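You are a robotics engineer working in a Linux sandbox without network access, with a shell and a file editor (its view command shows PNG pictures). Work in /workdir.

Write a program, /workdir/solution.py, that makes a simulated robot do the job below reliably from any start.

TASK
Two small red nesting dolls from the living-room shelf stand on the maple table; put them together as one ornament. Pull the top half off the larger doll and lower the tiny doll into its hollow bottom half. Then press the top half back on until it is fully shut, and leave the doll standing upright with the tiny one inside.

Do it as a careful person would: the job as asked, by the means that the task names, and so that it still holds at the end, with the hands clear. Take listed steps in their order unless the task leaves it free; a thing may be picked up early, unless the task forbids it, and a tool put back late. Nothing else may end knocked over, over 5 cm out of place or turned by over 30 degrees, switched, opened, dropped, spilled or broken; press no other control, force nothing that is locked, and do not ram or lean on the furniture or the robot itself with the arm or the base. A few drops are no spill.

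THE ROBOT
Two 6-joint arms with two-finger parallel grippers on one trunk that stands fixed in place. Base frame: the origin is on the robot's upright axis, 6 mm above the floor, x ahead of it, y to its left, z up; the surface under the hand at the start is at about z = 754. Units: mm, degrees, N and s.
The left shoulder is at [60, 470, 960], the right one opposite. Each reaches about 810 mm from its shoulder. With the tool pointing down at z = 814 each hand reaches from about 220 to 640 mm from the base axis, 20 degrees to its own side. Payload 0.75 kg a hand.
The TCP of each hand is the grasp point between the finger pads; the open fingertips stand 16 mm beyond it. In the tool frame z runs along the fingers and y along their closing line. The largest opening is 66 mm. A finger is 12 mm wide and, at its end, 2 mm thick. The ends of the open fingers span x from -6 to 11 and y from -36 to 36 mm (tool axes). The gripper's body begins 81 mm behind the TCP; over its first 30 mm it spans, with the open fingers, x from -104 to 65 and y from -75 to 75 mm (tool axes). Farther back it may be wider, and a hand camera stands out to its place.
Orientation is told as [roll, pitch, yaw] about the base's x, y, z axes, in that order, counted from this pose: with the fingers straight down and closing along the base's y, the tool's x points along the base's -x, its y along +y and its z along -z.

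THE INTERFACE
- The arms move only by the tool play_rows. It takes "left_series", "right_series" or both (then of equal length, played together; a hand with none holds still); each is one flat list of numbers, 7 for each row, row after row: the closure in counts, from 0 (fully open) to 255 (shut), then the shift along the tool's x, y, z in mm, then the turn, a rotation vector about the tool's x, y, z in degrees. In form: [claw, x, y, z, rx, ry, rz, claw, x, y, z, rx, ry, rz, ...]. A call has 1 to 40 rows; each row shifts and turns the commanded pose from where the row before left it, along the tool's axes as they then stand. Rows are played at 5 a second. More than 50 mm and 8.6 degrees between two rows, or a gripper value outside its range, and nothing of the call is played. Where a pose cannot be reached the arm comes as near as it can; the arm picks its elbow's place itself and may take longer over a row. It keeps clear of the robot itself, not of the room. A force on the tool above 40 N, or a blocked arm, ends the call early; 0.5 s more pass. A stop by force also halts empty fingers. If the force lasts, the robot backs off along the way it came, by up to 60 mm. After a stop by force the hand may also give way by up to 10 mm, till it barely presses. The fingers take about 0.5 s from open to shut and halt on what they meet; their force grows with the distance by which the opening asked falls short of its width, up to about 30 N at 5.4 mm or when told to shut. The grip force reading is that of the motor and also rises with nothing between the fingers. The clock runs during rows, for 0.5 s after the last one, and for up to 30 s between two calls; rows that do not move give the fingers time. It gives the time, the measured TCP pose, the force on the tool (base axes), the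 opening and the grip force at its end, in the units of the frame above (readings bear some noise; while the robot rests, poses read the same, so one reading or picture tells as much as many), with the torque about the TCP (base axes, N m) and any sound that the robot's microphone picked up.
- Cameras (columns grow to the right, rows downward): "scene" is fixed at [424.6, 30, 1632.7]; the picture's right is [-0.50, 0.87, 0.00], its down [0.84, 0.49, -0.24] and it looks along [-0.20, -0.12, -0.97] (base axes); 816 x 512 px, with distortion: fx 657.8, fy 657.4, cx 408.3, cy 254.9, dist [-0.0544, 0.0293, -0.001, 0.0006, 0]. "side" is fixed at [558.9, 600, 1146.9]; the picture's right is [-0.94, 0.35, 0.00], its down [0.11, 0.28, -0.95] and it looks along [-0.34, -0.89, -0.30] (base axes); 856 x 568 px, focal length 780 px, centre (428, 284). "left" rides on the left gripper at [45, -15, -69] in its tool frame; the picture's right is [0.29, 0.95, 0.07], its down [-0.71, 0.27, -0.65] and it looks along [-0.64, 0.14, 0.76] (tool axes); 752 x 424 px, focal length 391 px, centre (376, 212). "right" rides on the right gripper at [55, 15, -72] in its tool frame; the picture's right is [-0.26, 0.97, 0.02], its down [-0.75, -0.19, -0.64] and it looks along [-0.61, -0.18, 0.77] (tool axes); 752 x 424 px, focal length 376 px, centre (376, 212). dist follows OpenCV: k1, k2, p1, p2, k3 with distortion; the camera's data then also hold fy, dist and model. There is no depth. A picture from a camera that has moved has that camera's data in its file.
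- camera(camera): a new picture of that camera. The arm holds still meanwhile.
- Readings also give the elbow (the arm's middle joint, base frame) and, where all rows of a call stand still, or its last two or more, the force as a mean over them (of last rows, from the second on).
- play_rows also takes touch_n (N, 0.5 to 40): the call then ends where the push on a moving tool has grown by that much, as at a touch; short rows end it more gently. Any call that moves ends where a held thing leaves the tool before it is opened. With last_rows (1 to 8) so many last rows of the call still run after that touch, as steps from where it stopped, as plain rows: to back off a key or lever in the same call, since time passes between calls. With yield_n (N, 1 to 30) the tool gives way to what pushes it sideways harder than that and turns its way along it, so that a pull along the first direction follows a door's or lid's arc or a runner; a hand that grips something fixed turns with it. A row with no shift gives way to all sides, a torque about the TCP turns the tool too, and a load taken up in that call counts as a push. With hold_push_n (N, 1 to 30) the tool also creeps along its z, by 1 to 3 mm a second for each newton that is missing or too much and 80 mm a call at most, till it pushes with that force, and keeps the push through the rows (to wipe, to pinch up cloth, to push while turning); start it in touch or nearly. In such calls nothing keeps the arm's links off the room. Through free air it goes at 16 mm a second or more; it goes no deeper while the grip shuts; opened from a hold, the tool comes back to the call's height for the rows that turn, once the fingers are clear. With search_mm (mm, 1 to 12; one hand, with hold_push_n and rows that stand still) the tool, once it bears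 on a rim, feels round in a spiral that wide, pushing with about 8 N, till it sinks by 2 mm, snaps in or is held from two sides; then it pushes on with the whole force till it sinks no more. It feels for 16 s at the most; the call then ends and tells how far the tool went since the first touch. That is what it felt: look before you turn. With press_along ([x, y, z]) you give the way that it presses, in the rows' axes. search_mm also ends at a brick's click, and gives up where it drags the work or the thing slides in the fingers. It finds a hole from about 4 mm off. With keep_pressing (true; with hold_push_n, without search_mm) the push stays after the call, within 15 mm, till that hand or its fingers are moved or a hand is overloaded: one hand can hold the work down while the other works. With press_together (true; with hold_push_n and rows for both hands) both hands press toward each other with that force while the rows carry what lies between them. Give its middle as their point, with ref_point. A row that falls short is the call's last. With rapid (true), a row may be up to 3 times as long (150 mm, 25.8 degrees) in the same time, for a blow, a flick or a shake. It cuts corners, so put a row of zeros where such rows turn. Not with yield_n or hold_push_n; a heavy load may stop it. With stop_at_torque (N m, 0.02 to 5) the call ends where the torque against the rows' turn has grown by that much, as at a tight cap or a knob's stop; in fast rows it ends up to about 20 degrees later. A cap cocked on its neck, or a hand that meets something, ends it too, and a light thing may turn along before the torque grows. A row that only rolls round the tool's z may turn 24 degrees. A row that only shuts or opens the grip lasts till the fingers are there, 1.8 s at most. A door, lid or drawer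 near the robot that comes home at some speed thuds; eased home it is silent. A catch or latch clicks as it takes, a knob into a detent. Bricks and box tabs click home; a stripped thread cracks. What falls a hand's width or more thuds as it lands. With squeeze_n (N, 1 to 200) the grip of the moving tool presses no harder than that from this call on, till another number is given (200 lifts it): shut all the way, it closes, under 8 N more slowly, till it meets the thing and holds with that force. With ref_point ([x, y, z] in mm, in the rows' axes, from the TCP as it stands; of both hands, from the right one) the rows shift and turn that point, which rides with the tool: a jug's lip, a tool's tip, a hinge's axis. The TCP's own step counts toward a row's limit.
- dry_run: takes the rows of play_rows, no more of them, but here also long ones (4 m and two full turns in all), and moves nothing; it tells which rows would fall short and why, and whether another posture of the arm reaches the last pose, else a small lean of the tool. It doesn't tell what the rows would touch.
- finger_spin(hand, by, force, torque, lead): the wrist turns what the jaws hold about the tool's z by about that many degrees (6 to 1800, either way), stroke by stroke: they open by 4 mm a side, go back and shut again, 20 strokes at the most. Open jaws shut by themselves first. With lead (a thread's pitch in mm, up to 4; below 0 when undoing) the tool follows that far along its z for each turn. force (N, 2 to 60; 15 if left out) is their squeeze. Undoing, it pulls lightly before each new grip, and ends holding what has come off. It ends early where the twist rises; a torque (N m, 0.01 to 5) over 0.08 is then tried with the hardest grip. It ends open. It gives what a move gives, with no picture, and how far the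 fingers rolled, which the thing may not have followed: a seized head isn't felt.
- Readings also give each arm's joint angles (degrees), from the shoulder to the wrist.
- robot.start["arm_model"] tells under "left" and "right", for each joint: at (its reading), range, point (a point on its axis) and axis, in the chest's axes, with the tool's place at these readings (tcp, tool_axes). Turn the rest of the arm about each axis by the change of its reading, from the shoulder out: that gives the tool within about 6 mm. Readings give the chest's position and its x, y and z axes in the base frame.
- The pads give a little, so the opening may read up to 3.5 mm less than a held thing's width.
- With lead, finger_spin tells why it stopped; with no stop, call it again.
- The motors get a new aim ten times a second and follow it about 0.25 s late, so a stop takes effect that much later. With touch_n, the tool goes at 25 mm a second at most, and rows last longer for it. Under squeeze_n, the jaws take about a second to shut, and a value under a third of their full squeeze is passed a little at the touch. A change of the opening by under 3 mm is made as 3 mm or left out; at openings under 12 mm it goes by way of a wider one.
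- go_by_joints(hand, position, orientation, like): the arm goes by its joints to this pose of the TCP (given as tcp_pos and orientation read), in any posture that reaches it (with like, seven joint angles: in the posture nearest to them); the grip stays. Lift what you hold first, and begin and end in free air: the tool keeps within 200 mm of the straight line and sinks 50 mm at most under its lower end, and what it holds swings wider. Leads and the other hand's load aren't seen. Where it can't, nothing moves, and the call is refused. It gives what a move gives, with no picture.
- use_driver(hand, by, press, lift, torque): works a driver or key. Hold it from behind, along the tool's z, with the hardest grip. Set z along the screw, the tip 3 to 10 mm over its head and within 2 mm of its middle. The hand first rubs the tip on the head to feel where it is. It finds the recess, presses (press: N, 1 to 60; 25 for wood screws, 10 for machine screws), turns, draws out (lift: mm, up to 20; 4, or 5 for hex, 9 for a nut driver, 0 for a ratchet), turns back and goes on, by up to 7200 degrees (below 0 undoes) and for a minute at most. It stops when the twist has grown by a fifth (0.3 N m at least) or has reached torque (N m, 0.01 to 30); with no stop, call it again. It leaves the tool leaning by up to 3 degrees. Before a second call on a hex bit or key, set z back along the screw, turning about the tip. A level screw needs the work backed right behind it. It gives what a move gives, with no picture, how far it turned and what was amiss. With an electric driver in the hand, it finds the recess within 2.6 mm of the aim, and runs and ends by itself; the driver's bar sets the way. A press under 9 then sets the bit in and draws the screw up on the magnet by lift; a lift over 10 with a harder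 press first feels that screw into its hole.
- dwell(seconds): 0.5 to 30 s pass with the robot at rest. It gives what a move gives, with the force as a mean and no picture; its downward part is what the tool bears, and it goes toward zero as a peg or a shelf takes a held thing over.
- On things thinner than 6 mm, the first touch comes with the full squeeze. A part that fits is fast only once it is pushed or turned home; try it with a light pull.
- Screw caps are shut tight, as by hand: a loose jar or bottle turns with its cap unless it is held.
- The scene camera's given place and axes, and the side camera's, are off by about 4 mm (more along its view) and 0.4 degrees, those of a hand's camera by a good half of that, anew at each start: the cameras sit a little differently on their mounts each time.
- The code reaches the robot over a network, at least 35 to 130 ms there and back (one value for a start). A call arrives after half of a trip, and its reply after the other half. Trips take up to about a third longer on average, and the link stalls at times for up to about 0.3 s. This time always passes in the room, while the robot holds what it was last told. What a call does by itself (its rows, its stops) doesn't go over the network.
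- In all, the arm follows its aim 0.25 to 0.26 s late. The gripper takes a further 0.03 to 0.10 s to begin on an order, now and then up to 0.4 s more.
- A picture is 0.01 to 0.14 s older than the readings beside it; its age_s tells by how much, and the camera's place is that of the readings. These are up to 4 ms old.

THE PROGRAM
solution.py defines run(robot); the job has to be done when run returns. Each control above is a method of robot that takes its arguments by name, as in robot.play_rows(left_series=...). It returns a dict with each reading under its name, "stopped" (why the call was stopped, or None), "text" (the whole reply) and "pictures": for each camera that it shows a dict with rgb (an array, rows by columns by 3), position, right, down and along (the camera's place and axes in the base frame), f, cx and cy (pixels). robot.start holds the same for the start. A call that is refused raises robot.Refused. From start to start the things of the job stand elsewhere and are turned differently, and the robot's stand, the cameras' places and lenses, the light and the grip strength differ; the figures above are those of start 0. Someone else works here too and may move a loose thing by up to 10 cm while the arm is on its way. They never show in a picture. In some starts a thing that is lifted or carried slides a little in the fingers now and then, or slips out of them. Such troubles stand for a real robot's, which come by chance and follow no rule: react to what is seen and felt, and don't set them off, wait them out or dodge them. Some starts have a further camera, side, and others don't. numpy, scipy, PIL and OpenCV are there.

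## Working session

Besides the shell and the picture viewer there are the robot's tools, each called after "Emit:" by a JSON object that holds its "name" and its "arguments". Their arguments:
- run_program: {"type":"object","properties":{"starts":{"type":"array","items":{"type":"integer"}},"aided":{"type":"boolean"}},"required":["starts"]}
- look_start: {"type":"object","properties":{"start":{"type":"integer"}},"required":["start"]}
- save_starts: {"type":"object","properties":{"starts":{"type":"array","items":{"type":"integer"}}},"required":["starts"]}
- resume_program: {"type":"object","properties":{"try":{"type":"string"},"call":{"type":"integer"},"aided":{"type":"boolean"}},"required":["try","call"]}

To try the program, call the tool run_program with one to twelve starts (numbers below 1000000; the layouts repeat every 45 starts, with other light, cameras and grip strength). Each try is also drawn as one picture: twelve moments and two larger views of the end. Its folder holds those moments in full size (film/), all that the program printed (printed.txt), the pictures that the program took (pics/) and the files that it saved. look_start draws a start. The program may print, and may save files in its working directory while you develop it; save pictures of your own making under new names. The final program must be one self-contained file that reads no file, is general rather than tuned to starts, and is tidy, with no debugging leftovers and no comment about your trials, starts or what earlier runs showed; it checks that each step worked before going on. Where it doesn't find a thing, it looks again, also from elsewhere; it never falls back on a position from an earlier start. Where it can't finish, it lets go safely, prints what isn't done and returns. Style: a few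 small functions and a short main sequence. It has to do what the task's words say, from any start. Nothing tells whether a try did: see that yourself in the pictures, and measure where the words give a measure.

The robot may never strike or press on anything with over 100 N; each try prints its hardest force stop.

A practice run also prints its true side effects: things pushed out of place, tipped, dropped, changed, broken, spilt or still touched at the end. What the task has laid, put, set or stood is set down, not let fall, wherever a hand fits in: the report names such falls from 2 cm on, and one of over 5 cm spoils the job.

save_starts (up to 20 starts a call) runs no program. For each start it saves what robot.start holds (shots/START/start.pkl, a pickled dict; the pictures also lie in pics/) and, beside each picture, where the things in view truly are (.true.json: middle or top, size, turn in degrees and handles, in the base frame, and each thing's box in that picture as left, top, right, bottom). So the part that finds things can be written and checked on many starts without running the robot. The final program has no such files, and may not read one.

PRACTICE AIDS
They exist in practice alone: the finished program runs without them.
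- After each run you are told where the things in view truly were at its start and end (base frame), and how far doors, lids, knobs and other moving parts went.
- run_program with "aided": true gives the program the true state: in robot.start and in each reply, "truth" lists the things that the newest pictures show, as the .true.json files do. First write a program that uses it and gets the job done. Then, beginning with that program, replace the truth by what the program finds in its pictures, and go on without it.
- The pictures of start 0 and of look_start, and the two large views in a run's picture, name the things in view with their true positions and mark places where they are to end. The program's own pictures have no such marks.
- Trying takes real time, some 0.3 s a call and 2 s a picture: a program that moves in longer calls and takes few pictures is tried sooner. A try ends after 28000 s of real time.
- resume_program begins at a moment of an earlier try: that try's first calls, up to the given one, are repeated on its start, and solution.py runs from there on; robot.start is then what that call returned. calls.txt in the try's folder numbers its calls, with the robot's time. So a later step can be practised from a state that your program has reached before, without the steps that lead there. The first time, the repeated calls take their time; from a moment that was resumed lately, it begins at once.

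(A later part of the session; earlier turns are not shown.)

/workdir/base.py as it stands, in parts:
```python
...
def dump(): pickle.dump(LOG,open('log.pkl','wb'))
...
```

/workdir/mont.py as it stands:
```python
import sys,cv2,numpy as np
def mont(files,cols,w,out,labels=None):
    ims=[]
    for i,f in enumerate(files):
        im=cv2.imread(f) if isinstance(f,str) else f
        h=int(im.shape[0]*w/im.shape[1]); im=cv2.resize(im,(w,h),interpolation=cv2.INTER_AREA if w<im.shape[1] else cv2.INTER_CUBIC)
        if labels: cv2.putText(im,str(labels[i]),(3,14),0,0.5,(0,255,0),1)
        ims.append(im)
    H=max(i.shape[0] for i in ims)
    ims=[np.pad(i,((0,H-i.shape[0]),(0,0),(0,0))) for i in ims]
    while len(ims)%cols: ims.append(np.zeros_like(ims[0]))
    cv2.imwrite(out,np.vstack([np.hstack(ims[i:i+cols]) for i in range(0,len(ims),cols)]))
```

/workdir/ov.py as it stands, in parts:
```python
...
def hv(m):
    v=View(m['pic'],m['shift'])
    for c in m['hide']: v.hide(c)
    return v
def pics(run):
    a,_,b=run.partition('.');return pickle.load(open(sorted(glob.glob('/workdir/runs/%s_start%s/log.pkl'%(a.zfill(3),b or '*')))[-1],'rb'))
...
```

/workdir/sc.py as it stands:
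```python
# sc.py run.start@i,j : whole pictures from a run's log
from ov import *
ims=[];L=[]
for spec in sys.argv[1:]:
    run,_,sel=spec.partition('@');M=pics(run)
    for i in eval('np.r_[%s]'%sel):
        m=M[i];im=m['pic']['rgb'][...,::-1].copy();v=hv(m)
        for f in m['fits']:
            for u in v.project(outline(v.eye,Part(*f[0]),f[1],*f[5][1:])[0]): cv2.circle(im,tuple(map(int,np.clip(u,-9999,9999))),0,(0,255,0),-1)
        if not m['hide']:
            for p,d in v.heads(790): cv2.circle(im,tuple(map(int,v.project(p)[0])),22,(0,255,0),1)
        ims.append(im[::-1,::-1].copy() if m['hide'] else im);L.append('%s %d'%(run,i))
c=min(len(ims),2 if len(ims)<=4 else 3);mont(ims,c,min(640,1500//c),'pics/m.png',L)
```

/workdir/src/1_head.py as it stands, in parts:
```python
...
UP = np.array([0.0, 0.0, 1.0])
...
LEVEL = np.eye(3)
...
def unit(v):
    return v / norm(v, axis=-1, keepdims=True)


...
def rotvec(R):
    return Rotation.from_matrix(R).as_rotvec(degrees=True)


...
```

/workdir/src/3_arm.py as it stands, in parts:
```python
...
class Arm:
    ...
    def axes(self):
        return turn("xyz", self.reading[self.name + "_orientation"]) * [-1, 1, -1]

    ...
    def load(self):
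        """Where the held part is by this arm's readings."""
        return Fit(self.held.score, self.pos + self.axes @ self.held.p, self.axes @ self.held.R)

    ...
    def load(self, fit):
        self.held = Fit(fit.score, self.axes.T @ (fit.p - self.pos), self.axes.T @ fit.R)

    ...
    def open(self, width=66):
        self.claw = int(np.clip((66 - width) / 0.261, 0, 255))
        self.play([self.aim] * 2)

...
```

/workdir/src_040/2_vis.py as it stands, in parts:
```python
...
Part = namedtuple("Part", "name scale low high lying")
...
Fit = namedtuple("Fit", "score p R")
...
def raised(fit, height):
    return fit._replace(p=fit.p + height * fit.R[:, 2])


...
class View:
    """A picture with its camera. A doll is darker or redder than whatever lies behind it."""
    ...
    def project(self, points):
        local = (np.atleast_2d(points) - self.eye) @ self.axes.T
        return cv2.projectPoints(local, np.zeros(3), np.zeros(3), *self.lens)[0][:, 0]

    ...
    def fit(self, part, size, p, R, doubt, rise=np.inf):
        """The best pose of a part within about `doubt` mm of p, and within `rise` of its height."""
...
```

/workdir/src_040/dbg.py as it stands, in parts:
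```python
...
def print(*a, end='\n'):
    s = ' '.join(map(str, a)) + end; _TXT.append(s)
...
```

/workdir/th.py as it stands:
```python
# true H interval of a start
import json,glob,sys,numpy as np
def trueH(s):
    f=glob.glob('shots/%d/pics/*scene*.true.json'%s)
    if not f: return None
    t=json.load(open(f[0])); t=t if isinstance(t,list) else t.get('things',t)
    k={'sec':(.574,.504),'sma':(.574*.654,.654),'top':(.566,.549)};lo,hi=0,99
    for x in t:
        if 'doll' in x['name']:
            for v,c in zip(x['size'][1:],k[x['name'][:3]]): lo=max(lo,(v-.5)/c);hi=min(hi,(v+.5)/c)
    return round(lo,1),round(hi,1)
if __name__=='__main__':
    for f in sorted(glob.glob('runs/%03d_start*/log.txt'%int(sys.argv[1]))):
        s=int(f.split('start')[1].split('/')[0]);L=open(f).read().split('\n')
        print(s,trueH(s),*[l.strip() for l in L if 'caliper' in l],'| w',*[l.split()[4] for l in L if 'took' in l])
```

View /workdir/pics/m.png

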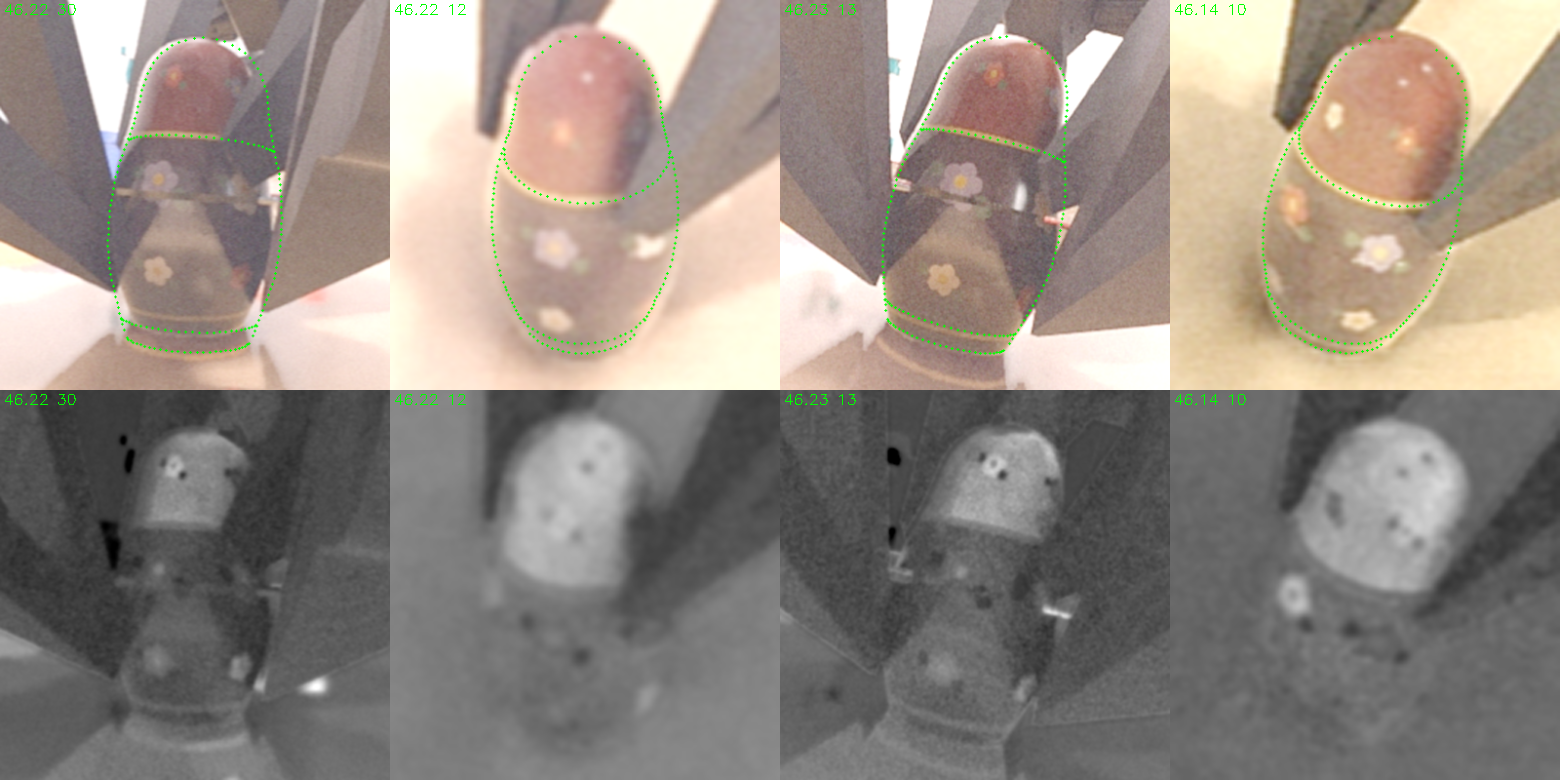

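```bash
cd /workdir && ./L 46.20 | head -9; ./L 46.20 'take left' 42 | grep -v ' fit .* 0\.[1-4]'; echo; ./L 46.13 | head -8;  ./L 46.13 'take right' 40 | grep -v ' fit .* 0\.[2-4]'; python3 sc.py 46.20@12,13 46.13@10,11,12
```

```text
 > find tiny doll larger doll
 survey [391 -23 15] [403 69 21] tin [390 -23] lar [402 69]
 plan 1.5 right [402.7 69.1 760.0] 35 -115
 > take right larger doll [402.7 69.1 760.0] 35
 caliper right 28.7 H 51.4
 caliper right 29.1 H 52.1
 light larger doll -0.4
 HEARD pop 53.0
 took H 52.1 w 28.2 bias [17.2 -21.6 -7.8]
 > take left larger doll [402.7 69.1 760.0] -115
 . l 54.0 [389.6 233.7 1046.0] w 66.0 F [-1 2 -2]
 . l 59.8 [434.2 142.7 853.8] w 66.0 F [-16 8 0]
 . pic 12 sec[408,63,767]/0 sma[394,-34,771]/0 top[408,62,791]/0
 . fit larger doll 0.62 [405.3 62.8 750.3] moved [2.6 -6.3 -9.7] tilt [1.7 2.0] H 52.1
 . l 65.7 [434.4 142.1 854.2] w 47.1 F [-15 9 1]
 . l 66.7 [436.9 140.2 855.5] w 47.1 F [8 -5 0]
Trouble: stopped in row 3 (right hand): the force on the tool passed its limit at 40 N (the readings are from after the stop); the commanded pose is now the measured one
 > recover
 . l 68.1 [436.4 140.3 855.5] w 61.0 F [0 0 1]
 . l 70.5 [441.7 149.2 895.2] w 61.0 F [-1 0 -10]
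 . l 72.3 [446.3 157.0 943.4] w 61.0 F [-1 -1 -9]
 . l 73.2 [445.9 157.0 943.7] w 61.0 F [-8 5 -4]
 . l 77.9 [299.0 278.7 996.1] w 61.0 F [12 -8 0]
 . pic 13 sec[411,67,776]/19 sma[394,-34,771]/0 top[422,100,765]/106
 . r 79.2 [418.2 43.1 795.6] w 42.1 F [-1 0 1]
 . r 81.6 [404.3 32.3 826.8] w 42.1 F [9 15 -10]
 . r 83.3 [391.4 20.1 869.7] w 42.1 F [8 13 -9]
 . r 84.7 [391.3 18.8 889.7] w 42.1 F [-1 -1 -8]
 . r 89.5 [301.1 -281.0 995.3] w 42.1 F [11 9 2]
 > find tiny doll larger doll
 . pic 14 sec[413,71,767]/0 sma[394,-34,771]/0 top[454,108,765]/106
 survey [391 -24 14] [448 117 18] tin [390 -23] lar [448 117]
 plan 1.2 right [448.5 117.5 760.0] 70 -80
 > take right larger doll [448.5 117.5 760.0] 70
 . r 91.6 [300.5 -281.9 995.3] w 66.0 F [12 9 2]
 . r 95.4 [437.4 21.6 844.2] w 66.0 F [-17 -19 0]
 . pic 15 sec[413,71,767]/0 sma[394,-34,771]/0 top[454,108,765]/106

 > find tiny doll larger doll
 survey [539 118 18] [446 102 25] tin [538 118] lar [446 101]
 plan 1.8 left [446.3 101.7 760.0] -70 80
 > take left larger doll [446.3 101.7 760.0] -70
 caliper left 33.0 H 58.9
 caliper left 33.0 H 58.9
 light larger doll -0.9
 took H 58.9 w 31.6 bias [-6.3 -5.1 3.4]
 > take right larger doll [446.3 101.7 760.0] 80
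 . r 42.1 [341.1 -95.6 980.7] w 66.0 F [1 2 1]
 . r 46.5 [433.1 24.3 856.4] w 66.0 F [-15 -16 2]
 . pic 11 sec[446,97,782]/0 sma[539,112,786]/0 top[446,97,809]/0
 . fit larger doll 0.59 [440.7 90.7 736.0] moved [-5.6 -11.0 -24.0] tilt [-4.6 -4.5] H 58.9
 . r 51.2 [434.7 26.2 857.2] w 51.0 F [-11 -12 1]
 . r 53.8 [430.1 55.2 791.0] w 51.0 F [4 4 5]
 . pic 12 sec[446,97,782]/0 sma[539,112,786]/0 top[446,97,809]/0
 . fit larger doll 0.13 [421.4 74.2 752.6] moved [-19.3 -16.5 16.6] tilt [-4.5 -6.1] H 58.9
Trouble: the right camera does not show the larger doll where it should be
 > recover
 . r 55.5 [429.1 54.4 788.4] w 64.9 F [5 4 4]
 . r 57.9 [425.2 40.5 820.2] w 64.9 F [14 16 -8]
 . r 59.6 [420.8 26.2 866.2] w 64.9 F [13 16 -7]
 . r 60.6 [419.1 25.4 889.0] w 64.9 F [-2 -1 -10]
 . r 64.7 [301.0 -282.1 995.2] w 64.9 F [11 10 1]
 . pic 13 sec[446,97,782]/0 sma[539,112,786]/0 top[446,97,809]/0
 . l 66.8 [439.9 99.3 810.1] w 45.6 F [-1 0 0]
 . l 69.1 [435.7 115.3 839.4] w 45.6 F [12 -10 -10]
 . l 70.9 [428.2 133.3 883.0] w 45.6 F [8 -8 -9]
 . l 71.9 [428.0 133.4 890.5] w 45.6 F [-1 0 -10]
 . l 77.0 [293.4 279.4 988.1] w 45.6 F [1 -1 -10]
 > find tiny doll larger doll
 . pic 14 sec[446,97,782]/0 sma[539,112,786]/0 top[446,97,809]/0
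 survey [539 118 18] [448 101 25] tin [538 118] lar [447 101]
 plan 2.1 left [447.5 101.3 760.0] -115 35
 > take left larger doll [447.5 101.3 760.0] -115
 . l 79.0 [293.8 280.5 988.7] w 65.6 F [1 -1 -10]
```

View /workdir/pics/m.png

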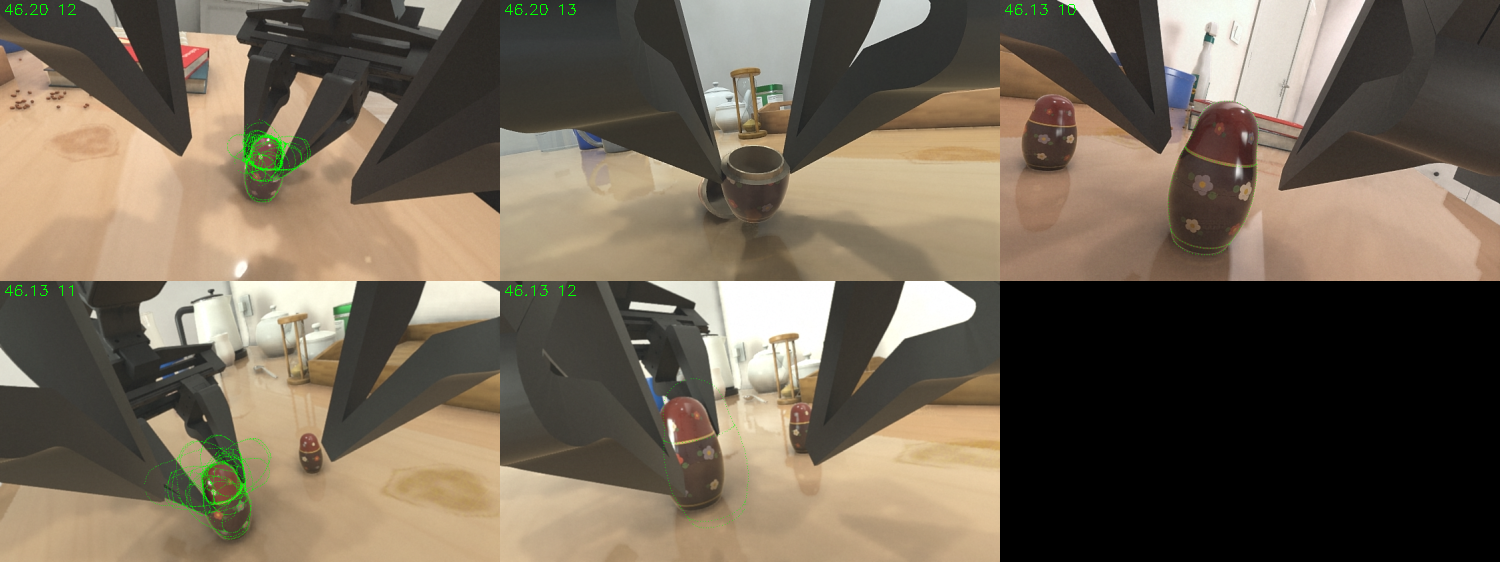

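```bash
cd /workdir && cat > q.py <<'EOF'
from ov import *
np.set_printoptions(precision=1,suppress=True)
M=pics('46.13')
for i in (11,12):
    m=M[i];v=hv(m);f=m['fits'][0];print(i,'shift',m['shift'],'eye',v.eye,'along',v.axes[2].round(2).tolist(),'f',v.f)
    for d in (20,30,45):
      for R in (f[3],LEVEL):
        r=v.fit(Part(*f[0]),f[1],f[2],R,d);print(d,'%.2f'%r.score,r.p,rotvec(r.R))
EOF
python3 q.py; ./L 46.13 'plan 2.1' 200 | grep -A30 'take right' | grep -v ' fit .* 0\.[1-4]' | head -24;  ./L 46.20 'H 52.1' 22; python3 th.py 46; python3 ov.py 46.13@11 46.20@10,11,12
```

```text
11 shift [-2.3 -4.4  2.1] eye [403.  -49.3 905.8] along [0.34, 0.81, -0.48] f 392.8
20 0.54 [440.4  92.1 735.6] [-3.4 -3.8 -0. ]
20 0.54 [440.4  92.1 735.6] [-3.4 -3.8 -0. ]
30 0.58 [440.6  91.9 735.7] [-3.5 -4.1  0. ]
30 0.58 [440.6  91.9 735.7] [-3.5 -4.1  0. ]
45 0.59 [440.7  90.7 736. ] [-4.6 -4.5 -0.1]
45 0.59 [440.7  90.7 736. ] [-4.6 -4.5 -0.1]
12 shift [-2.4 -4.8  0.8] eye [396.8 -27.4 819.6] along [0.37, 0.89, -0.25] f 392.8
20 0.13 [421.4  74.2 752.6] [-4.5 -6.1 -0. ]
20 0.21 [423.6 116.3 733.3] [0.7 0.1 0. ]
30 0.80 [420.2 107.8 740.5] [-5.7 -5.2 -0.2]
30 0.75 [420.1 108.2 740.6] [-3.9 -5.3 -0.1]
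45 0.80 [420.2 107.8 740.5] [-5.7 -5.2 -0.2]
45 0.75 [420.1 108.2 740.6] [-3.9 -5.3 -0.1]
 > take right larger doll [447.5 101.3 760.0] 35
 . r 100.0 [300.9 -282.2 995.0] w 64.9 F [10 8 2]
 . r 104.2 [382.8 56.6 853.9] w 64.9 F [-11 -22 -1]
 . pic 19 sec[446,97,782]/0 sma[539,112,786]/0 top[446,97,809]/0
 . fit larger doll 0.52 [455.4 100.1 759.6] moved [7.9 -1.1 -0.4] tilt [-5.2 -5.6] H 58.9
 . r 111.8 [382.7 57.6 853.3] w 51.0 F [-10 -22 1]
 . r 114.3 [415.2 79.8 803.5] w 51.0 F [-1 -2 5]
 . r 115.3 [415.6 80.7 805.9] w 51.0 F [7 18 -7]
 . pic 20 sec[446,97,782]/0 sma[539,112,786]/0 top[446,97,809]/0
 . fit larger doll 0.72 [443.7 115.7 766.0] moved [-11.8 15.6 6.5] tilt [-4.7 -6.9] H 58.9
 . r 118.3 [431.5 113.0 789.7] w 51.0 F [-9 -18 9]
 . r 119.3 [432.6 113.5 793.5] w 51.0 F [-4 -11 2]
 . pic 21 sec[446,97,782]/0 sma[539,112,786]/0 top[446,97,809]/0
 . fit larger doll 0.55 [438.5 123.9 771.7] moved [-5.2 8.2 5.7] tilt [-4.0 -8.2] H 58.9
 . r 120.5 [428.6 121.7 791.0] w 51.0 F [-7 -19 9]
 . r 121.5 [430.1 123.1 796.7] w 51.0 F [-5 -14 2]
 . r 122.4 [430.1 121.8 796.2] w 51.0 F [4 6 -2]
 . r 123.4 [429.4 121.9 795.3] w 51.0 F [4 12 0]
 . pic 22 sec[446,97,782]/0 sma[539,112,786]/0 top[446,97,809]/0
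 caliper right 29.1 H 52.1
 . r 44.5 [418.1 41.7 779.2] w 47.1 F [2 6 -3]
 . pic 9 sec[408,62,767]/0 sma[394,-34,771]/0 top[408,62,792]/0
 . fit larger doll 0.77 [421.0 46.1 752.2] moved [0.8 0.3 -0.5] tilt [2.3 3.8] H 52.1
 . r 45.9 [418.1 41.7 779.2] w 47.1 F [3 6 -4]
 . r 47.2 [420.9 41.7 796.1] w 47.1 F [5 8 -9]
 . pic 10 sec[408,62,767]/0 sma[394,-34,771]/0 top[408,62,792]/0
 . fit larger doll 0.82 [419.5 47.5 751.9] moved [-1.6 1.4 -0.3] tilt [2.4 4.0] H 52.1
 . r 48.5 [420.1 43.2 796.4] w 47.1 F [3 8 -4]
 . r 49.5 [419.6 43.8 795.9] w 47.1 F [6 11 -4]
 . pic 11 sec[408,62,767]/0 sma[394,-34,771]/0 top[408,62,792]/0
 . fit larger doll 0.81 [419.9 47.5 752.2] moved [0.4 -0.1 0.3] tilt [2.5 4.0] H 52.1
 . r 52.0 [418.7 42.7 794.2] w 28.7 F [4 8 1]
 light larger doll -0.4
 HEARD pop 53.0
 . r 53.0 [418.5 42.7 794.1] w 28.2 F [3 4 0]
 took H 52.1 w 28.2 bias [17.2 -21.6 -7.8]
 > take left larger doll [402.7 69.1 760.0] -115
 . l 54.0 [389.6 233.7 1046.0] w 66.0 F [-1 2 -2]
 . l 59.8 [434.2 142.7 853.8] w 66.0 F [-16 8 0]
 . pic 12 sec[408,63,767]/0 sma[394,-34,771]/0 top[408,62,791]/0
 . fit larger doll 0.62 [405.3 62.8 750.3] moved [2.6 -6.3 -9.7] tilt [1.7 2.0] H 52.1
13 (57.4, 58.4) caliper left 33.0 H 58.9 caliper left 33.0 H 58.9 | w 31.6 31.3 31.5 19.6 31.3
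14 (54.6, 54.3) caliper right 30.4 H 54.4 | w 29.2 28.8 29.2 18.4
15 (55.7, 55.6) caliper right 31.6 H 56.4 caliper right 31.6 H 56.4 | w 29.7 30.8 19.7 29.7
16 (57.4, 58.4) caliper right 32.7 H 58.4 caliper right 32.5 H 58.0 | w 30.5 31.7 31.4 32.1 18.7 30.9
17 (50.6, 51.2) caliper right 28.5 H 51.0 caliper right 28.9 H 51.7 | w 27.3 28.1 16.4 27.3
18 (57.3, 56.5) caliper right 31.6 H 56.4 caliper right 31.6 H 56.4 | w 29.8 31.5 29.8
19 (59.9, 60.1) caliper right 32.8 H 58.5 caliper right 33.0 H 58.9 | w 31.7 32.8 19.6 30.8
20 (52.1, 52.6) caliper right 28.7 H 51.4 caliper right 29.1 H 52.1 | w 28.2
22 (52.1, 52.6) caliper right 29.4 H 52.6 caliper right 29.4 H 52.6 | w 28.0 26.9 28.0 28.3 27.6 28.0 27.6 28.0 28.0 27.6 28.0 28.0 28.0 26.9 28.7
23 (53.1, 53.7) caliper right 30.0 H 53.7 | w 28.8 29.6 28.4 29.6 28.4
24 (57.4, 58.4) caliper right 32.6 H 58.2 caliper right 32.8 H 58.5 | w 30.8 32.5 19.0 31.3
25 (52.6, 52.8) caliper right 29.9 H 53.5 caliper right 29.9 H 53.5 | w 28.5 29.2 17.0 27.8
```

View /workdir/pics/m.png

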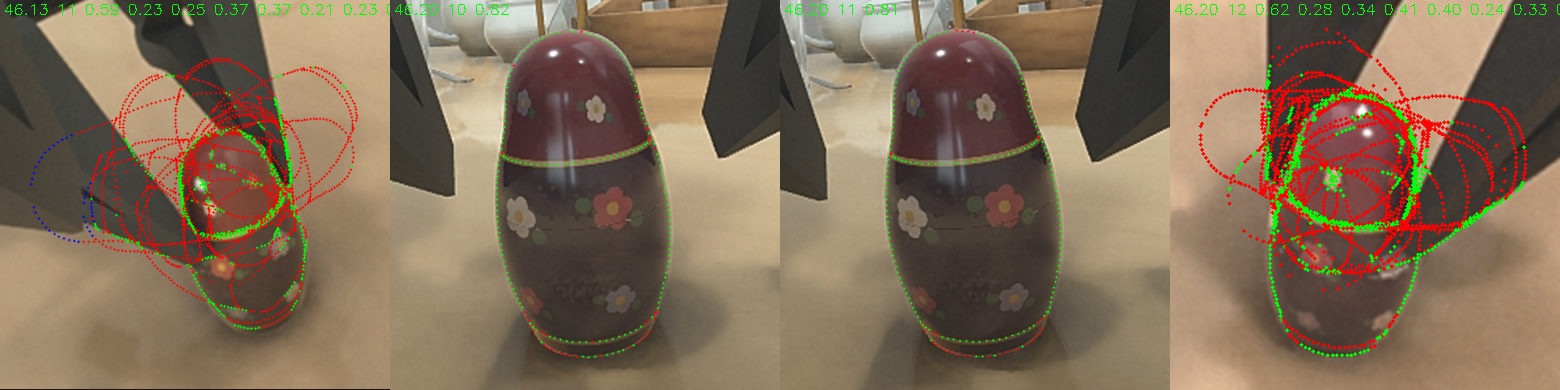

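```bash
cd /workdir && cat > t_sc.py <<'EOF'
# score statistics of the logged fits by kind
import sys,re,glob,numpy as np,collections
S=collections.defaultdict(list)
for r in sys.argv[1:]:
  for f in sorted(glob.glob('/workdir/runs/%03d_start*/log.txt'%int(r))):
    st='';n=0;first=None;name=r+'.'+f.split('start')[1].split('/')[0];T=open(f).read();k=0
    for l in T.split('\n'):
        if l.startswith(' plan'): first=l.split()[2]
        if l.startswith(' >'):
            w=l.split();st=w[1];k=0
            if st=='take': st+=' W' if w[2]==first else ' H'
        m=re.match(r' +\. pic (\d+)',l)
        if m: n=0;pic=m[1];k+=1
        m=re.match(r' +\. fit (.*?) (\d\.\d\d)',l)
        if m:
            n+=1
            if st.startswith('take'):
                if n==1: S[st+(' look' if k==1 else ' near'),m[1]].append((float(m[2]),name+'@'+pic))
            elif n<4: S[st+' %d'%n,m[1]].append((float(m[2]),name+'@'+pic))
    print(name,'press',T.count('> press'),'offs',T.count('    H ['),end=' | ')
print()
for k in sorted(S):
    v=sorted(S[k]);print(*k,len(v),np.percentile([x[0] for x in v],[10,50,90]).round(2),*['%.2f %s'%x for x in v[:3]])
EOF
python3 t_sc.py 40 41 46
```

```text
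40.1 press 2 offs 20 | 40.21 press 2 offs 25 | 40.33 press 0 offs 9 | 40.8 press 1 offs 16 | 41.12 press 1 offs 15 | 46.13 press 1 offs 13 | 46.14 press 0 offs 5 | 46.15 press 1 offs 15 | 46.16 press 2 offs 22 | 46.17 press 1 offs 17 | 46.18 press 0 offs 3 | 46.19 press 2 offs 20 | 46.20 press 0 offs 0 | 46.22 press 0 offs 0 | 46.23 press 1 offs 11 | 46.24 press 2 offs 24 | 46.25 press 1 offs 16 | 
carry 1 larger doll 6 [0.79 0.9  0.93] 0.78 40.21@90 0.80 40.21@91 0.89 40.1@16
carry 1 tiny doll 14 [0.79 0.84 0.89] 0.75 46.19@30 0.79 46.16@42 0.80 46.14@35
carry 1 top half 44 [0.21 0.86 0.98] 0.00 40.33@48 0.12 40.33@70 0.12 40.33@92
carry 2 bottom half 32 [0.37 0.7  0.8 ] 0.31 40.33@77 0.35 40.33@67 0.37 40.33@55
carry 3 tiny doll 13 [0.44 0.69 0.72] 0.41 40.33@30 0.43 40.1@40 0.46 40.21@34
carry 3 top half 19 [0.14 0.46 0.58] 0.00 40.21@51 0.00 40.33@43 0.17 40.33@87
hover 1 tiny doll 32 [0.63 0.7  0.79] 0.58 46.14@37 0.58 46.14@39 0.59 40.21@42
hover 1 tiny doll's head 13 [0.48 0.63 0.78] 0.42 46.14@41 0.48 46.15@36 0.49 46.13@43
hover 1 top half 92 [0.67 0.76 0.84] 0.34 40.33@45 0.62 46.13@60 0.62 46.24@65
hover 2 bottom half 122 [0.45 0.6  0.76] 0.16 40.8@33 0.21 40.33@89 0.23 40.33@57
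hover 3 tiny doll 32 [0.5  0.62 0.68] 0.47 46.17@32 0.49 46.17@34 0.49 46.25@32
hover 3 top half 90 [0.44 0.52 0.61] 0.35 40.21@61 0.37 40.1@67 0.39 40.21@57
press 1 larger doll 20 [0.73 0.78 0.8 ] 0.72 46.16@91 0.72 46.17@70 0.73 46.19@75
press 1 top half 67 [0.61 0.69 0.82] 0.53 46.24@63 0.57 46.23@58 0.59 40.21@87
press 2 bottom half 50 [0.42 0.56 0.63] 0.29 40.8@64 0.31 40.8@67 0.39 41.12@93
press 2 larger doll 5 [0.21 0.24 0.29] 0.20 46.13@67 0.23 46.15@65 0.24 46.19@75
press 3 larger doll 5 [0.23 0.26 0.31] 0.21 46.13@67 0.25 46.17@70 0.26 46.16@91
press 3 top half 50 [0.37 0.48 0.56] 0.18 46.24@77 0.19 46.24@63 0.27 46.24@61
pull 1 top half 17 [0.76 0.81 0.86] 0.61 41.12@20 0.75 40.21@24 0.76 41.12@36
pull 2 bottom half 17 [0.52 0.62 0.7 ] 0.49 46.17@21 0.51 41.12@20 0.53 41.12@36
pull 3 top half 17 [0.29 0.39 0.61] 0.22 46.16@33 0.27 46.15@21 0.30 46.13@28
recover 1 bottom half 10 [0.3  0.44 0.64] 0.27 46.22@44 0.30 46.22@32 0.31 46.22@63
recover 2 top half 10 [0.22 0.72 0.75] 0.00 46.14@43 0.25 46.23@37 0.32 46.18@28
recover 3 tiny doll's head 10 [0.13 0.24 0.53] 0.00 46.22@32 0.14 46.22@103 0.15 46.22@44
stand_up 1 tiny doll 9 [0.69 0.73 0.92] 0.67 41.12@46 0.69 41.12@47 0.70 41.12@45
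take H look larger doll 32 [0.49 0.56 0.63] 0.47 46.22@19 0.48 46.22@50 0.49 46.14@10
take H look tiny doll 10 [0.31 0.37 0.45] 0.30 41.12@51 0.31 46.14@67 0.34 46.14@94
take H look top half 1 [0.89 0.89 0.89] 0.89 41.12@76
take H near larger doll 101 [0.45 0.57 0.71] 0.13 46.13@12 0.39 46.22@30 0.39 46.22@61
take H near tiny doll 3 [0.8  0.82 0.84] 0.80 41.12@62 0.82 41.12@60 0.85 41.12@61
take H near top half 35 [0.55 0.7  0.82] 0.52 40.33@17 0.53 41.12@16 0.53 41.12@32
take W look bottom half 1 [0.76 0.76 0.76] 0.76 41.12@63
take W look larger doll 41 [0.33 0.76 0.8 ] 0.15 46.20@45 0.19 46.20@48 0.31 46.20@29
take W look tiny doll 15 [0.65 0.76 0.8 ] 0.29 41.12@43 0.65 46.18@25 0.65 46.19@25
take W look top half 23 [0.76 0.88 0.91] 0.57 40.8@87 0.68 40.8@83 0.75 40.8@69
take W near bottom half 3 [0.7  0.72 0.83] 0.70 41.12@65 0.72 41.12@66 0.86 41.12@64
take W near larger doll 171 [0.72 0.78 0.84] 0.67 46.14@16 0.67 46.14@9 0.67 46.19@9
take W near tiny doll 38 [0.74 0.81 0.88] 0.02 46.23@35 0.11 46.18@26 0.67 46.19@26
take W near top half 68 [0.71 0.89 0.93] 0.65 40.8@80 0.66 40.8@81 0.69 40.8@85
```

```bash
cd /workdir && python3 ov.py 40.21@61 40.1@67 46.24@77,63 46.16@33 46.15@21 46.22@44 46.15@36
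```

```text
(no output)
```

View /workdir/pics/m.png

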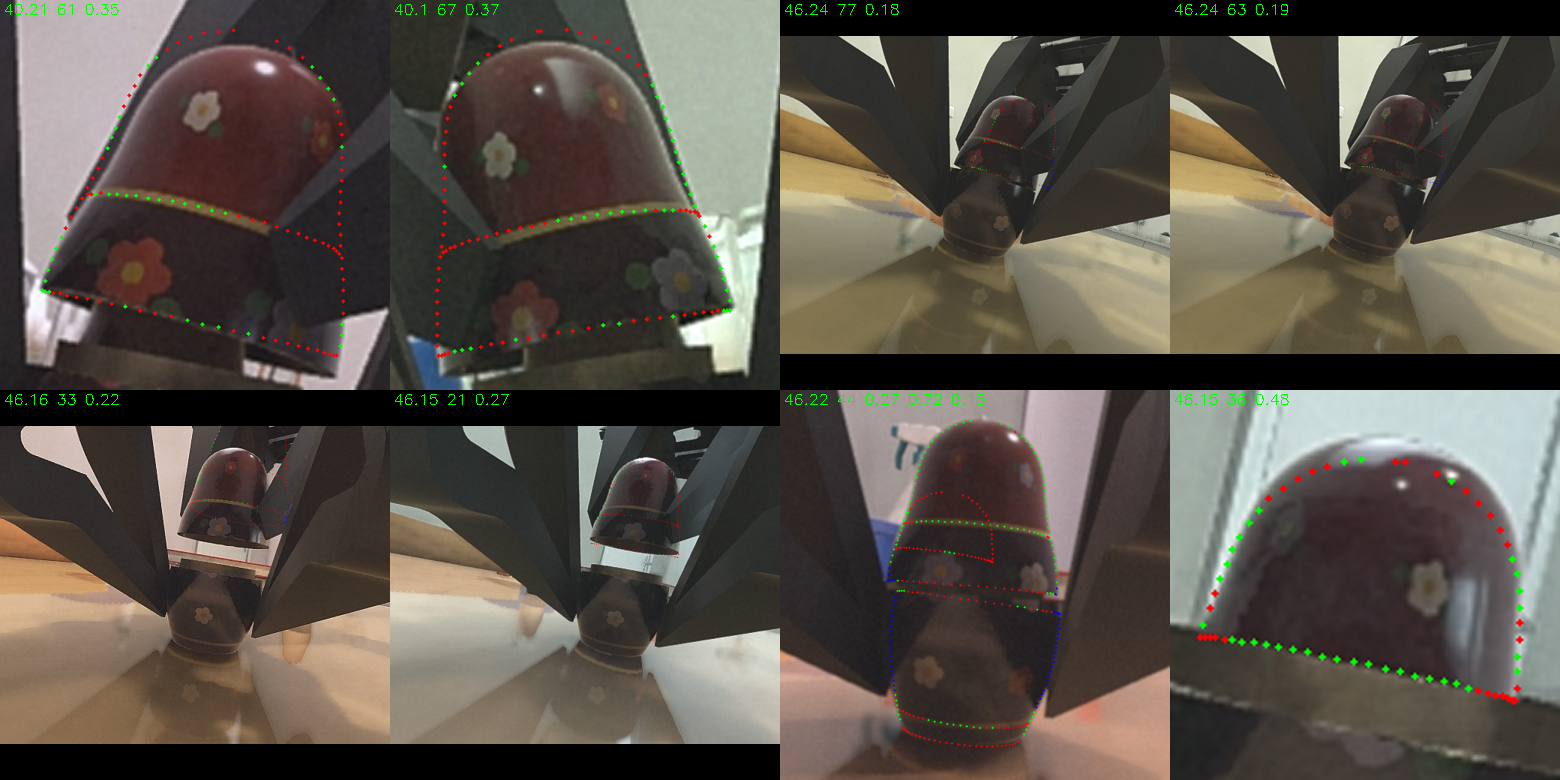

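```bash
cd /workdir && cat > q.py <<'EOF'
from ov import *
M=pics('46.24');print([x for x in M[63]['truth'] if 'doll' in x['name']]);print({k:v for k,v in M[63]['pic'].items() if k!='rgb'})
EOF
python3 q.py; cat t_far.py; du -sh runs; df -h . | tail -1
```

```text
[{'name': 'second smallest nesting doll', 'centre': [430.0, 97.0, 779.0], 'size': [33.0, 33.0, 29.0], 'yaw': 109.0, 'tilt': 0, 'foot_top_z': [765.0, 794.0]}, {'name': 'smallest nesting doll', 'centre': [431.0, 97.0, 788.0], 'size': [22.0, 22.0, 38.0], 'yaw': 138.0, 'tilt': 0, 'foot_top_z': [769.0, 807.0]}, {'name': 'top of the second smallest nesting doll', 'centre': [430.0, 96.0, 808.0], 'size': [33.0, 33.0, 32.0], 'yaw': 114.0, 'tilt': 2, 'foot_top_z': [792.0, 825.0]}]
{'position': array([386.7, 182.4, 788.4]), 'right': array([ 0.8003,  0.4825, -0.3558]), 'down': array([0.3197, 0.1585, 0.9341]), 'along': array([ 0.5072, -0.8614, -0.0273]), 'f': 333.3, 'cx': 376.0, 'cy': 212.0, 'age_s': 0.024}
# the holder's fit of the load: depth scatter against the truth, old and new
from ov import *
for run in sys.argv[1:]:
    A=[]
    for i,m in enumerate(pics(run)):
        T={x['name'][:3]:x for x in m['truth'] or [] if 'doll' in x['name']}
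        if len(m['fits'])==1 and m['fits'][0][0][0] in ('top half','tiny doll'):
            f=m['fits'][0];v=hv(m);o=Fit(*f[5]);k='top' if f[0][0]=='top half' else 'sma'
            if (o.R.T@(v.eye-o.p))[2]<5 and k in T:
                n=v.fit(Part(*f[0]),*f[1:5]);true=np.array(T[k]['centre'])-(0.327 if k=='sma' else .2745)*f[1]*UP;s=unit(o.p-v.eye)
                if norm(true[:2]-T['sec']['centre'][:2])<15: A.append((o.score,n.score,*(o.p-true),*(n.p-true),*s))
    A=np.array(A);r=[]
    for j in (0,1):
        e=A[:,2+3*j:5+3*j];ok=A[:,j]>.35;e=e-np.median(e[ok],0);d=(e*A[:,8:]).sum(1)[ok];r.append('score %.2f ok %d/%d depth rms %.1f max %.1f'%(A[:,j].mean(),ok.sum(),len(A),d.std(),abs(d).max()))
    print(run,' | '.join(r))
5.6G	runs
/dev/vda        252G  7.4G   74G  10% /
```

```bash
cd /workdir && cat > b_make.py <<'EOF'
# collects logged fits into a benchmark
from ov import *
D=[]
for f in sorted(sum([glob.glob('runs/%03d_start*/log.pkl'%int(r)) for r in sys.argv[1:]],[])):
    run='%d.%s'%(int(f[5:8]),f.split('start')[1].split('/')[0]);M=pickle.load(open(f,'rb'));cnt={}
    for i,m in enumerate(M):
        T={x['name'][:3]:x for x in m['truth'] or [] if 'doll' in x['name']};F=m['fits'];kind=None
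        if not F or 'sec' not in T or 'top' not in T or max(T['sec']['tilt'],T['top']['tilt'])>6: continue
        names=[x[0][0] for x in F]
        if len(F)==2 and names[1]=='bottom half': kind='near'+names[0][:3]
        elif len(F)==1 and len(M[i-1]['fits'])==2 and M[i-1]['fits'][1][0][0]=='bottom half': kind='far'+names[0][:3]
        elif names[0]=='larger doll' and .38<F[0][5][0]<.66: kind='look' if F[0][4]==45 else 'hold'
        elif "head" in names[-1]: kind='head'
        elif F[0][5][0]>.66 and i%4==0: kind='easy'
        cnt[kind]=cnt.get(kind,0)+1
        if kind and cnt[kind]<=(5 if kind in('hold','look','easy') else 14): D.append(dict(m,run=run,i=i,kind=kind,T=T))
pickle.dump(D,open('bench.pkl','wb'))
import collections;print(collections.Counter(d['kind'] for d in D))
EOF
python3 b_make.py 35 36 40 41 46
cat > b_run.py <<'EOF'
# b_run.py [patch.py] : refits the benchmark
from ov import *
from multiprocessing import Pool
cv2.setNumThreads(1)
for a in sys.argv[1:]: exec(open(a).read() if a.endswith('.py') else a)
D=pickle.load(open('bench.pkl','rb'))
def one(n):
    d=D[n];v=hv(d);f=d['fits'][-1 if d['kind'][:4] in('near','head') else 0];part=Part(*f[0]);r=v.fit(part,*f[1:5]);neg=None
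    if n%3==0 and f[4]<=10:
        side=unit(np.cross(UP,r.p-v.eye));neg=v.fit(part,f[1],r.p+(12+1.5*f[4])*[side,-side,UP][n//3%3],f[3],f[4]);neg=neg.score if norm(np.cross(neg.p-r.p,unit(r.p-v.eye)))>4 else None
    return tuple(r),neg,v.eye
import time;t0=time.time()
with Pool(2) as P: R=P.map(one,range(len(D)),8)
pickle.dump(R,open('bench_out.pkl','wb'))
for kind in 'easy look hold fartop fartin neartop neartin'.split():
    I=[n for n,d in enumerate(D) if d['kind']==kind];S=np.array([R[n][0][0] for n in I]);N=[R[n][1] for n in I if R[n][1] is not None] or [0]
    txt='%-8s n %3d pos %s neg %s'%(kind,len(I),np.percentile(S,[0,5,50]).round(2),np.percentile(N,[50,90,100]).round(2))
    if kind[:3] in('far','nea'):
        E=[];B=[];k='top' if kind[-3:]=='top' else 'sma'
        for n in I:
            d=D[n];r=Fit(*R[n][0]);H=d['fits'][0][1];c=(.2745 if k=='top' else .327)*H;s=unit((r.p-R[n][2]));l=unit(np.cross(UP,s));B.append([l,np.cross(s,l),s])
            rel=np.subtract(d['T'].get(k,d['T']['sec'])['centre'],d['T']['sec']['centre'])
            E.append(np.nan*UP if norm(rel[:2])>10 or k not in d['T'] else raised(r,c).p-d['T'][k]['centre'] if kind[0]=='f' else raised(r,.252*H).p-raised(Fit(*d['fits'][0][5]),c).p+d['fits'][1][3]@rel)
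        E=np.array(E);runs=np.array([D[n]['run'] for n in I])
        if kind[0]=='f':
            for r in set(runs):
                if np.isfinite(E[runs==r]).any(): E[runs==r]-=np.nanmedian(E[runs==r],0)
        E=np.einsum('nij,nj->ni',B,E);ok=np.isfinite(E[:,0]);bad=(abs(E)>[2.5,2.5,7]).any(1)
        txt+=' err80 %s gross %d/%d'%(np.percentile(abs(E[ok]),80,0).round(2),bad.sum(),ok.sum())+' '+' '.join('%s@%d:%.2f'%(D[n]['run'],D[n]['i'],R[n][0][0]) for n in np.array(I)[bad][:4])
    print(txt)
print('%.0f s'%(time.time()-t0))
EOF
OMP_NUM_THREADS=1 OPENBLAS_NUM_THREADS=1 python3 b_run.py
```

```text
Counter({'neartop': 227, 'fartop': 227, 'easy': 121, 'hold': 78, 'neartin': 59, 'fartin': 59, 'look': 35, 'head': 28})
easy     n 121 pos [0.12 0.68 0.8 ] neg [0.13 0.22 0.3 ]
look     n  35 pos [0.47 0.49 0.59] neg [0. 0. 0.]
hold     n  78 pos [0.39 0.47 0.57] neg [0.15 0.21 0.27]
fartop   n 227 pos [0.   0.35 0.52] neg [0.19 0.27 0.42] err80 [0.58 0.72 1.35] gross 12/207 40.1@31:0.36 40.8@52:0.42 41.12@18:0.50 41.12@20:0.45
fartin   n  59 pos [0.43 0.47 0.63] neg [0.18 0.25 0.35] err80 [0.36 0.28 0.51] gross 0/42 
neartop  n 227 pos [0.28 0.37 0.58] neg [0.15 0.3  0.39] err80 [0.78 0.85 3.17] gross 14/207 35.0@17:0.33 35.8@17:0.41 36.8@16:0.52 40.8@19:0.40
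neartin  n  59 pos [0.15 0.26 0.75] neg [0.17 0.26 0.31] err80 [0.6  1.31 1.75] gross 2/42 40.8@32:0.16 40.8@34:0.32
113 s
```

```bash
cd /workdir && cat > p1.py <<'EOF'
S0,K,TH,TAN,RW,BW,REV,TOL=1e3,0,5,(0,),1,1,0,1.1
def edges(self, points, normals, band, window):
    at = self.project(points)
    n = unit(self.project(points + 0.1 * normals) - at)
    steps = np.arange(-window - 3, window + 3.01, 0.25)
    probes = np.moveaxis(at[:, None] + steps[:, None] * n[:, None], 2, 0)[::-1]
    along = (n * [1, -1]).T[:, :, None]
    light, red = (np.mean([map_coordinates(m, probes + t * along, order=1, mode="nearest") for t in TAN], 0) for m in (self.light, self.red))
    free = map_coordinates(self.free, probes, order=0)[:, 12:-12] > 0
    ridge = light[:, 12:-12] - np.maximum(light[:, 24:], light[:, :-24])
    dl = light[:, 16:-8] - light[:, 8:-16]
    step = np.maximum(np.maximum(dl, -REV * dl), RW * (red[:, 8:-16] - red[:, 16:-8]))
    strength = np.maximum(np.where(band[:, None], BW * ridge, step) * free, 0)
    seen = free[:, free.shape[1] // 2]
    peak = (strength == cv2.dilate(strength, np.ones((1, 9)))) & (strength > TH)
    merit = peak * strength / (strength + S0) * (1 - K * (steps[12:-12] / window) ** 2)
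    miss = np.where(seen & peak.any(1), steps[12:-12][merit.argmax(1)], 1e3)
    J = np.stack([10 * ((self.project(points + 0.1 * d) - at) * n).sum(1) for d in LEVEL], 1)
    return miss, J, seen
View.edges=edges
EOF
export OMP_NUM_THREADS=1 OPENBLAS_NUM_THREADS=1
for v in "S0,K=10,.5" "TH,BW=3,1.5" "RW=2" "REV=.5"; do echo "== $v"; python3 b_run.py p1.py "$v" | cut -c1-108; done
```

```text
== S0,K=10,.5
easy     n 121 pos [0.11 0.7  0.81] neg [0.14 0.24 0.31]
look     n  35 pos [0.49 0.51 0.64] neg [0. 0. 0.]
hold     n  78 pos [0.42 0.46 0.59] neg [0.16 0.23 0.28]
fartop   n 227 pos [0.   0.37 0.54] neg [0.2  0.27 0.46] err80 [0.57 0.73 1.36] gross 12/207 40.1@31:0.32 40
fartin   n  59 pos [0.41 0.53 0.67] neg [0.19 0.26 0.38] err80 [0.41 0.25 0.54] gross 0/42 
neartop  n 227 pos [0.27 0.37 0.6 ] neg [0.16 0.32 0.4 ] err80 [0.79 0.89 3.52] gross 12/207 35.0@17:0.33 35
neartin  n  59 pos [0.   0.26 0.76] neg [0.16 0.27 0.31] err80 [0.6  1.3  1.68] gross 0/42 
103 s
== TH,BW=3,1.5
== RW=2
easy     n 121 pos [0.15 0.69 0.81] neg [0.14 0.23 0.34]
look     n  35 pos [0.43 0.44 0.61] neg [0. 0. 0.]
hold     n  78 pos [0.41 0.45 0.58] neg [0.14 0.24 0.3 ]
fartop   n 227 pos [0.   0.34 0.52] neg [0.21 0.28 0.47] err80 [0.61 0.74 1.42] gross 11/207 40.1@31:0.33 40
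fartin   n  59 pos [0.42 0.5  0.66] neg [0.18 0.26 0.33] err80 [0.37 0.28 0.44] gross 0/42 
neartop  n 227 pos [0.28 0.39 0.6 ] neg [0.17 0.31 0.39] err80 [0.86 0.85 3.57] gross 14/207 35.0@63:0.37 35
neartin  n  59 pos [0.   0.26 0.72] neg [0.17 0.31 0.35] err80 [0.59 1.32 1.7 ] gross 1/42 40.8@34:0.31
102 s
== REV=.5
easy     n 121 pos [0.19 0.68 0.8 ] neg [0.15 0.23 0.34]
look     n  35 pos [0.44 0.46 0.6 ] neg [0. 0. 0.]
hold     n  78 pos [0.36 0.46 0.59] neg [0.17 0.26 0.29]
fartop   n 227 pos [0.   0.36 0.56] neg [0.2  0.28 0.47] err80 [0.57 0.61 1.21] gross 11/207 40.1@31:0.33 41
fartin   n  59 pos [0.4  0.58 0.69] neg [0.22 0.28 0.36] err80 [0.32 0.25 0.49] gross 0/42 
neartop  n 227 pos [0.28 0.36 0.59] neg [0.16 0.29 0.39] err80 [0.82 0.86 3.36] gross 15/207 35.0@17:0.32 35
neartin  n  59 pos [0.   0.25 0.73] neg [0.18 0.3  0.33] err80 [0.62 1.23 1.65] gross 1/42 40.8@34:0.32
76 smultiprocessing.pool.RemoteTraceback: 
"""
Traceback (most recent call last):
  File "/workdir/b_run.py", line 10, in one
    side=unit(np.cross(UP,r.p-v.eye));neg=v.fit(part,f[1],r.p+(12+1.5*f[4])*[side,-side,UP][n//3%3],f[3],f[4]);neg=neg.score if norm(np.cross(neg.p-r.p,unit(r.p-v.eye)))>4 else None
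                                          ~~~~~^^^^^^^^^^^^^^^^^^^^^^^^^^^^^^^^^^^^^^^^^^^^^^^^^^^^^^^^^^^^^^^
  File "<string>", line 165, in fit
  File "<string>", line 156, in refine
  File "<string>", line 3, in edges
  File "<string>", line 106, in project
TypeError: 'NoneType' object is not subscriptable
"""

The above exception was the direct cause of the following exception:

Traceback (most recent call last):
  File "/workdir/b_run.py", line 13, in <module>
    with Pool(2) as P: R=P.map(one,range(len(D)),8)
                         ~~~~~^^^^^^^^^^^^^^^^^^^^^
TypeError: 'NoneType' object is not subscriptable
```

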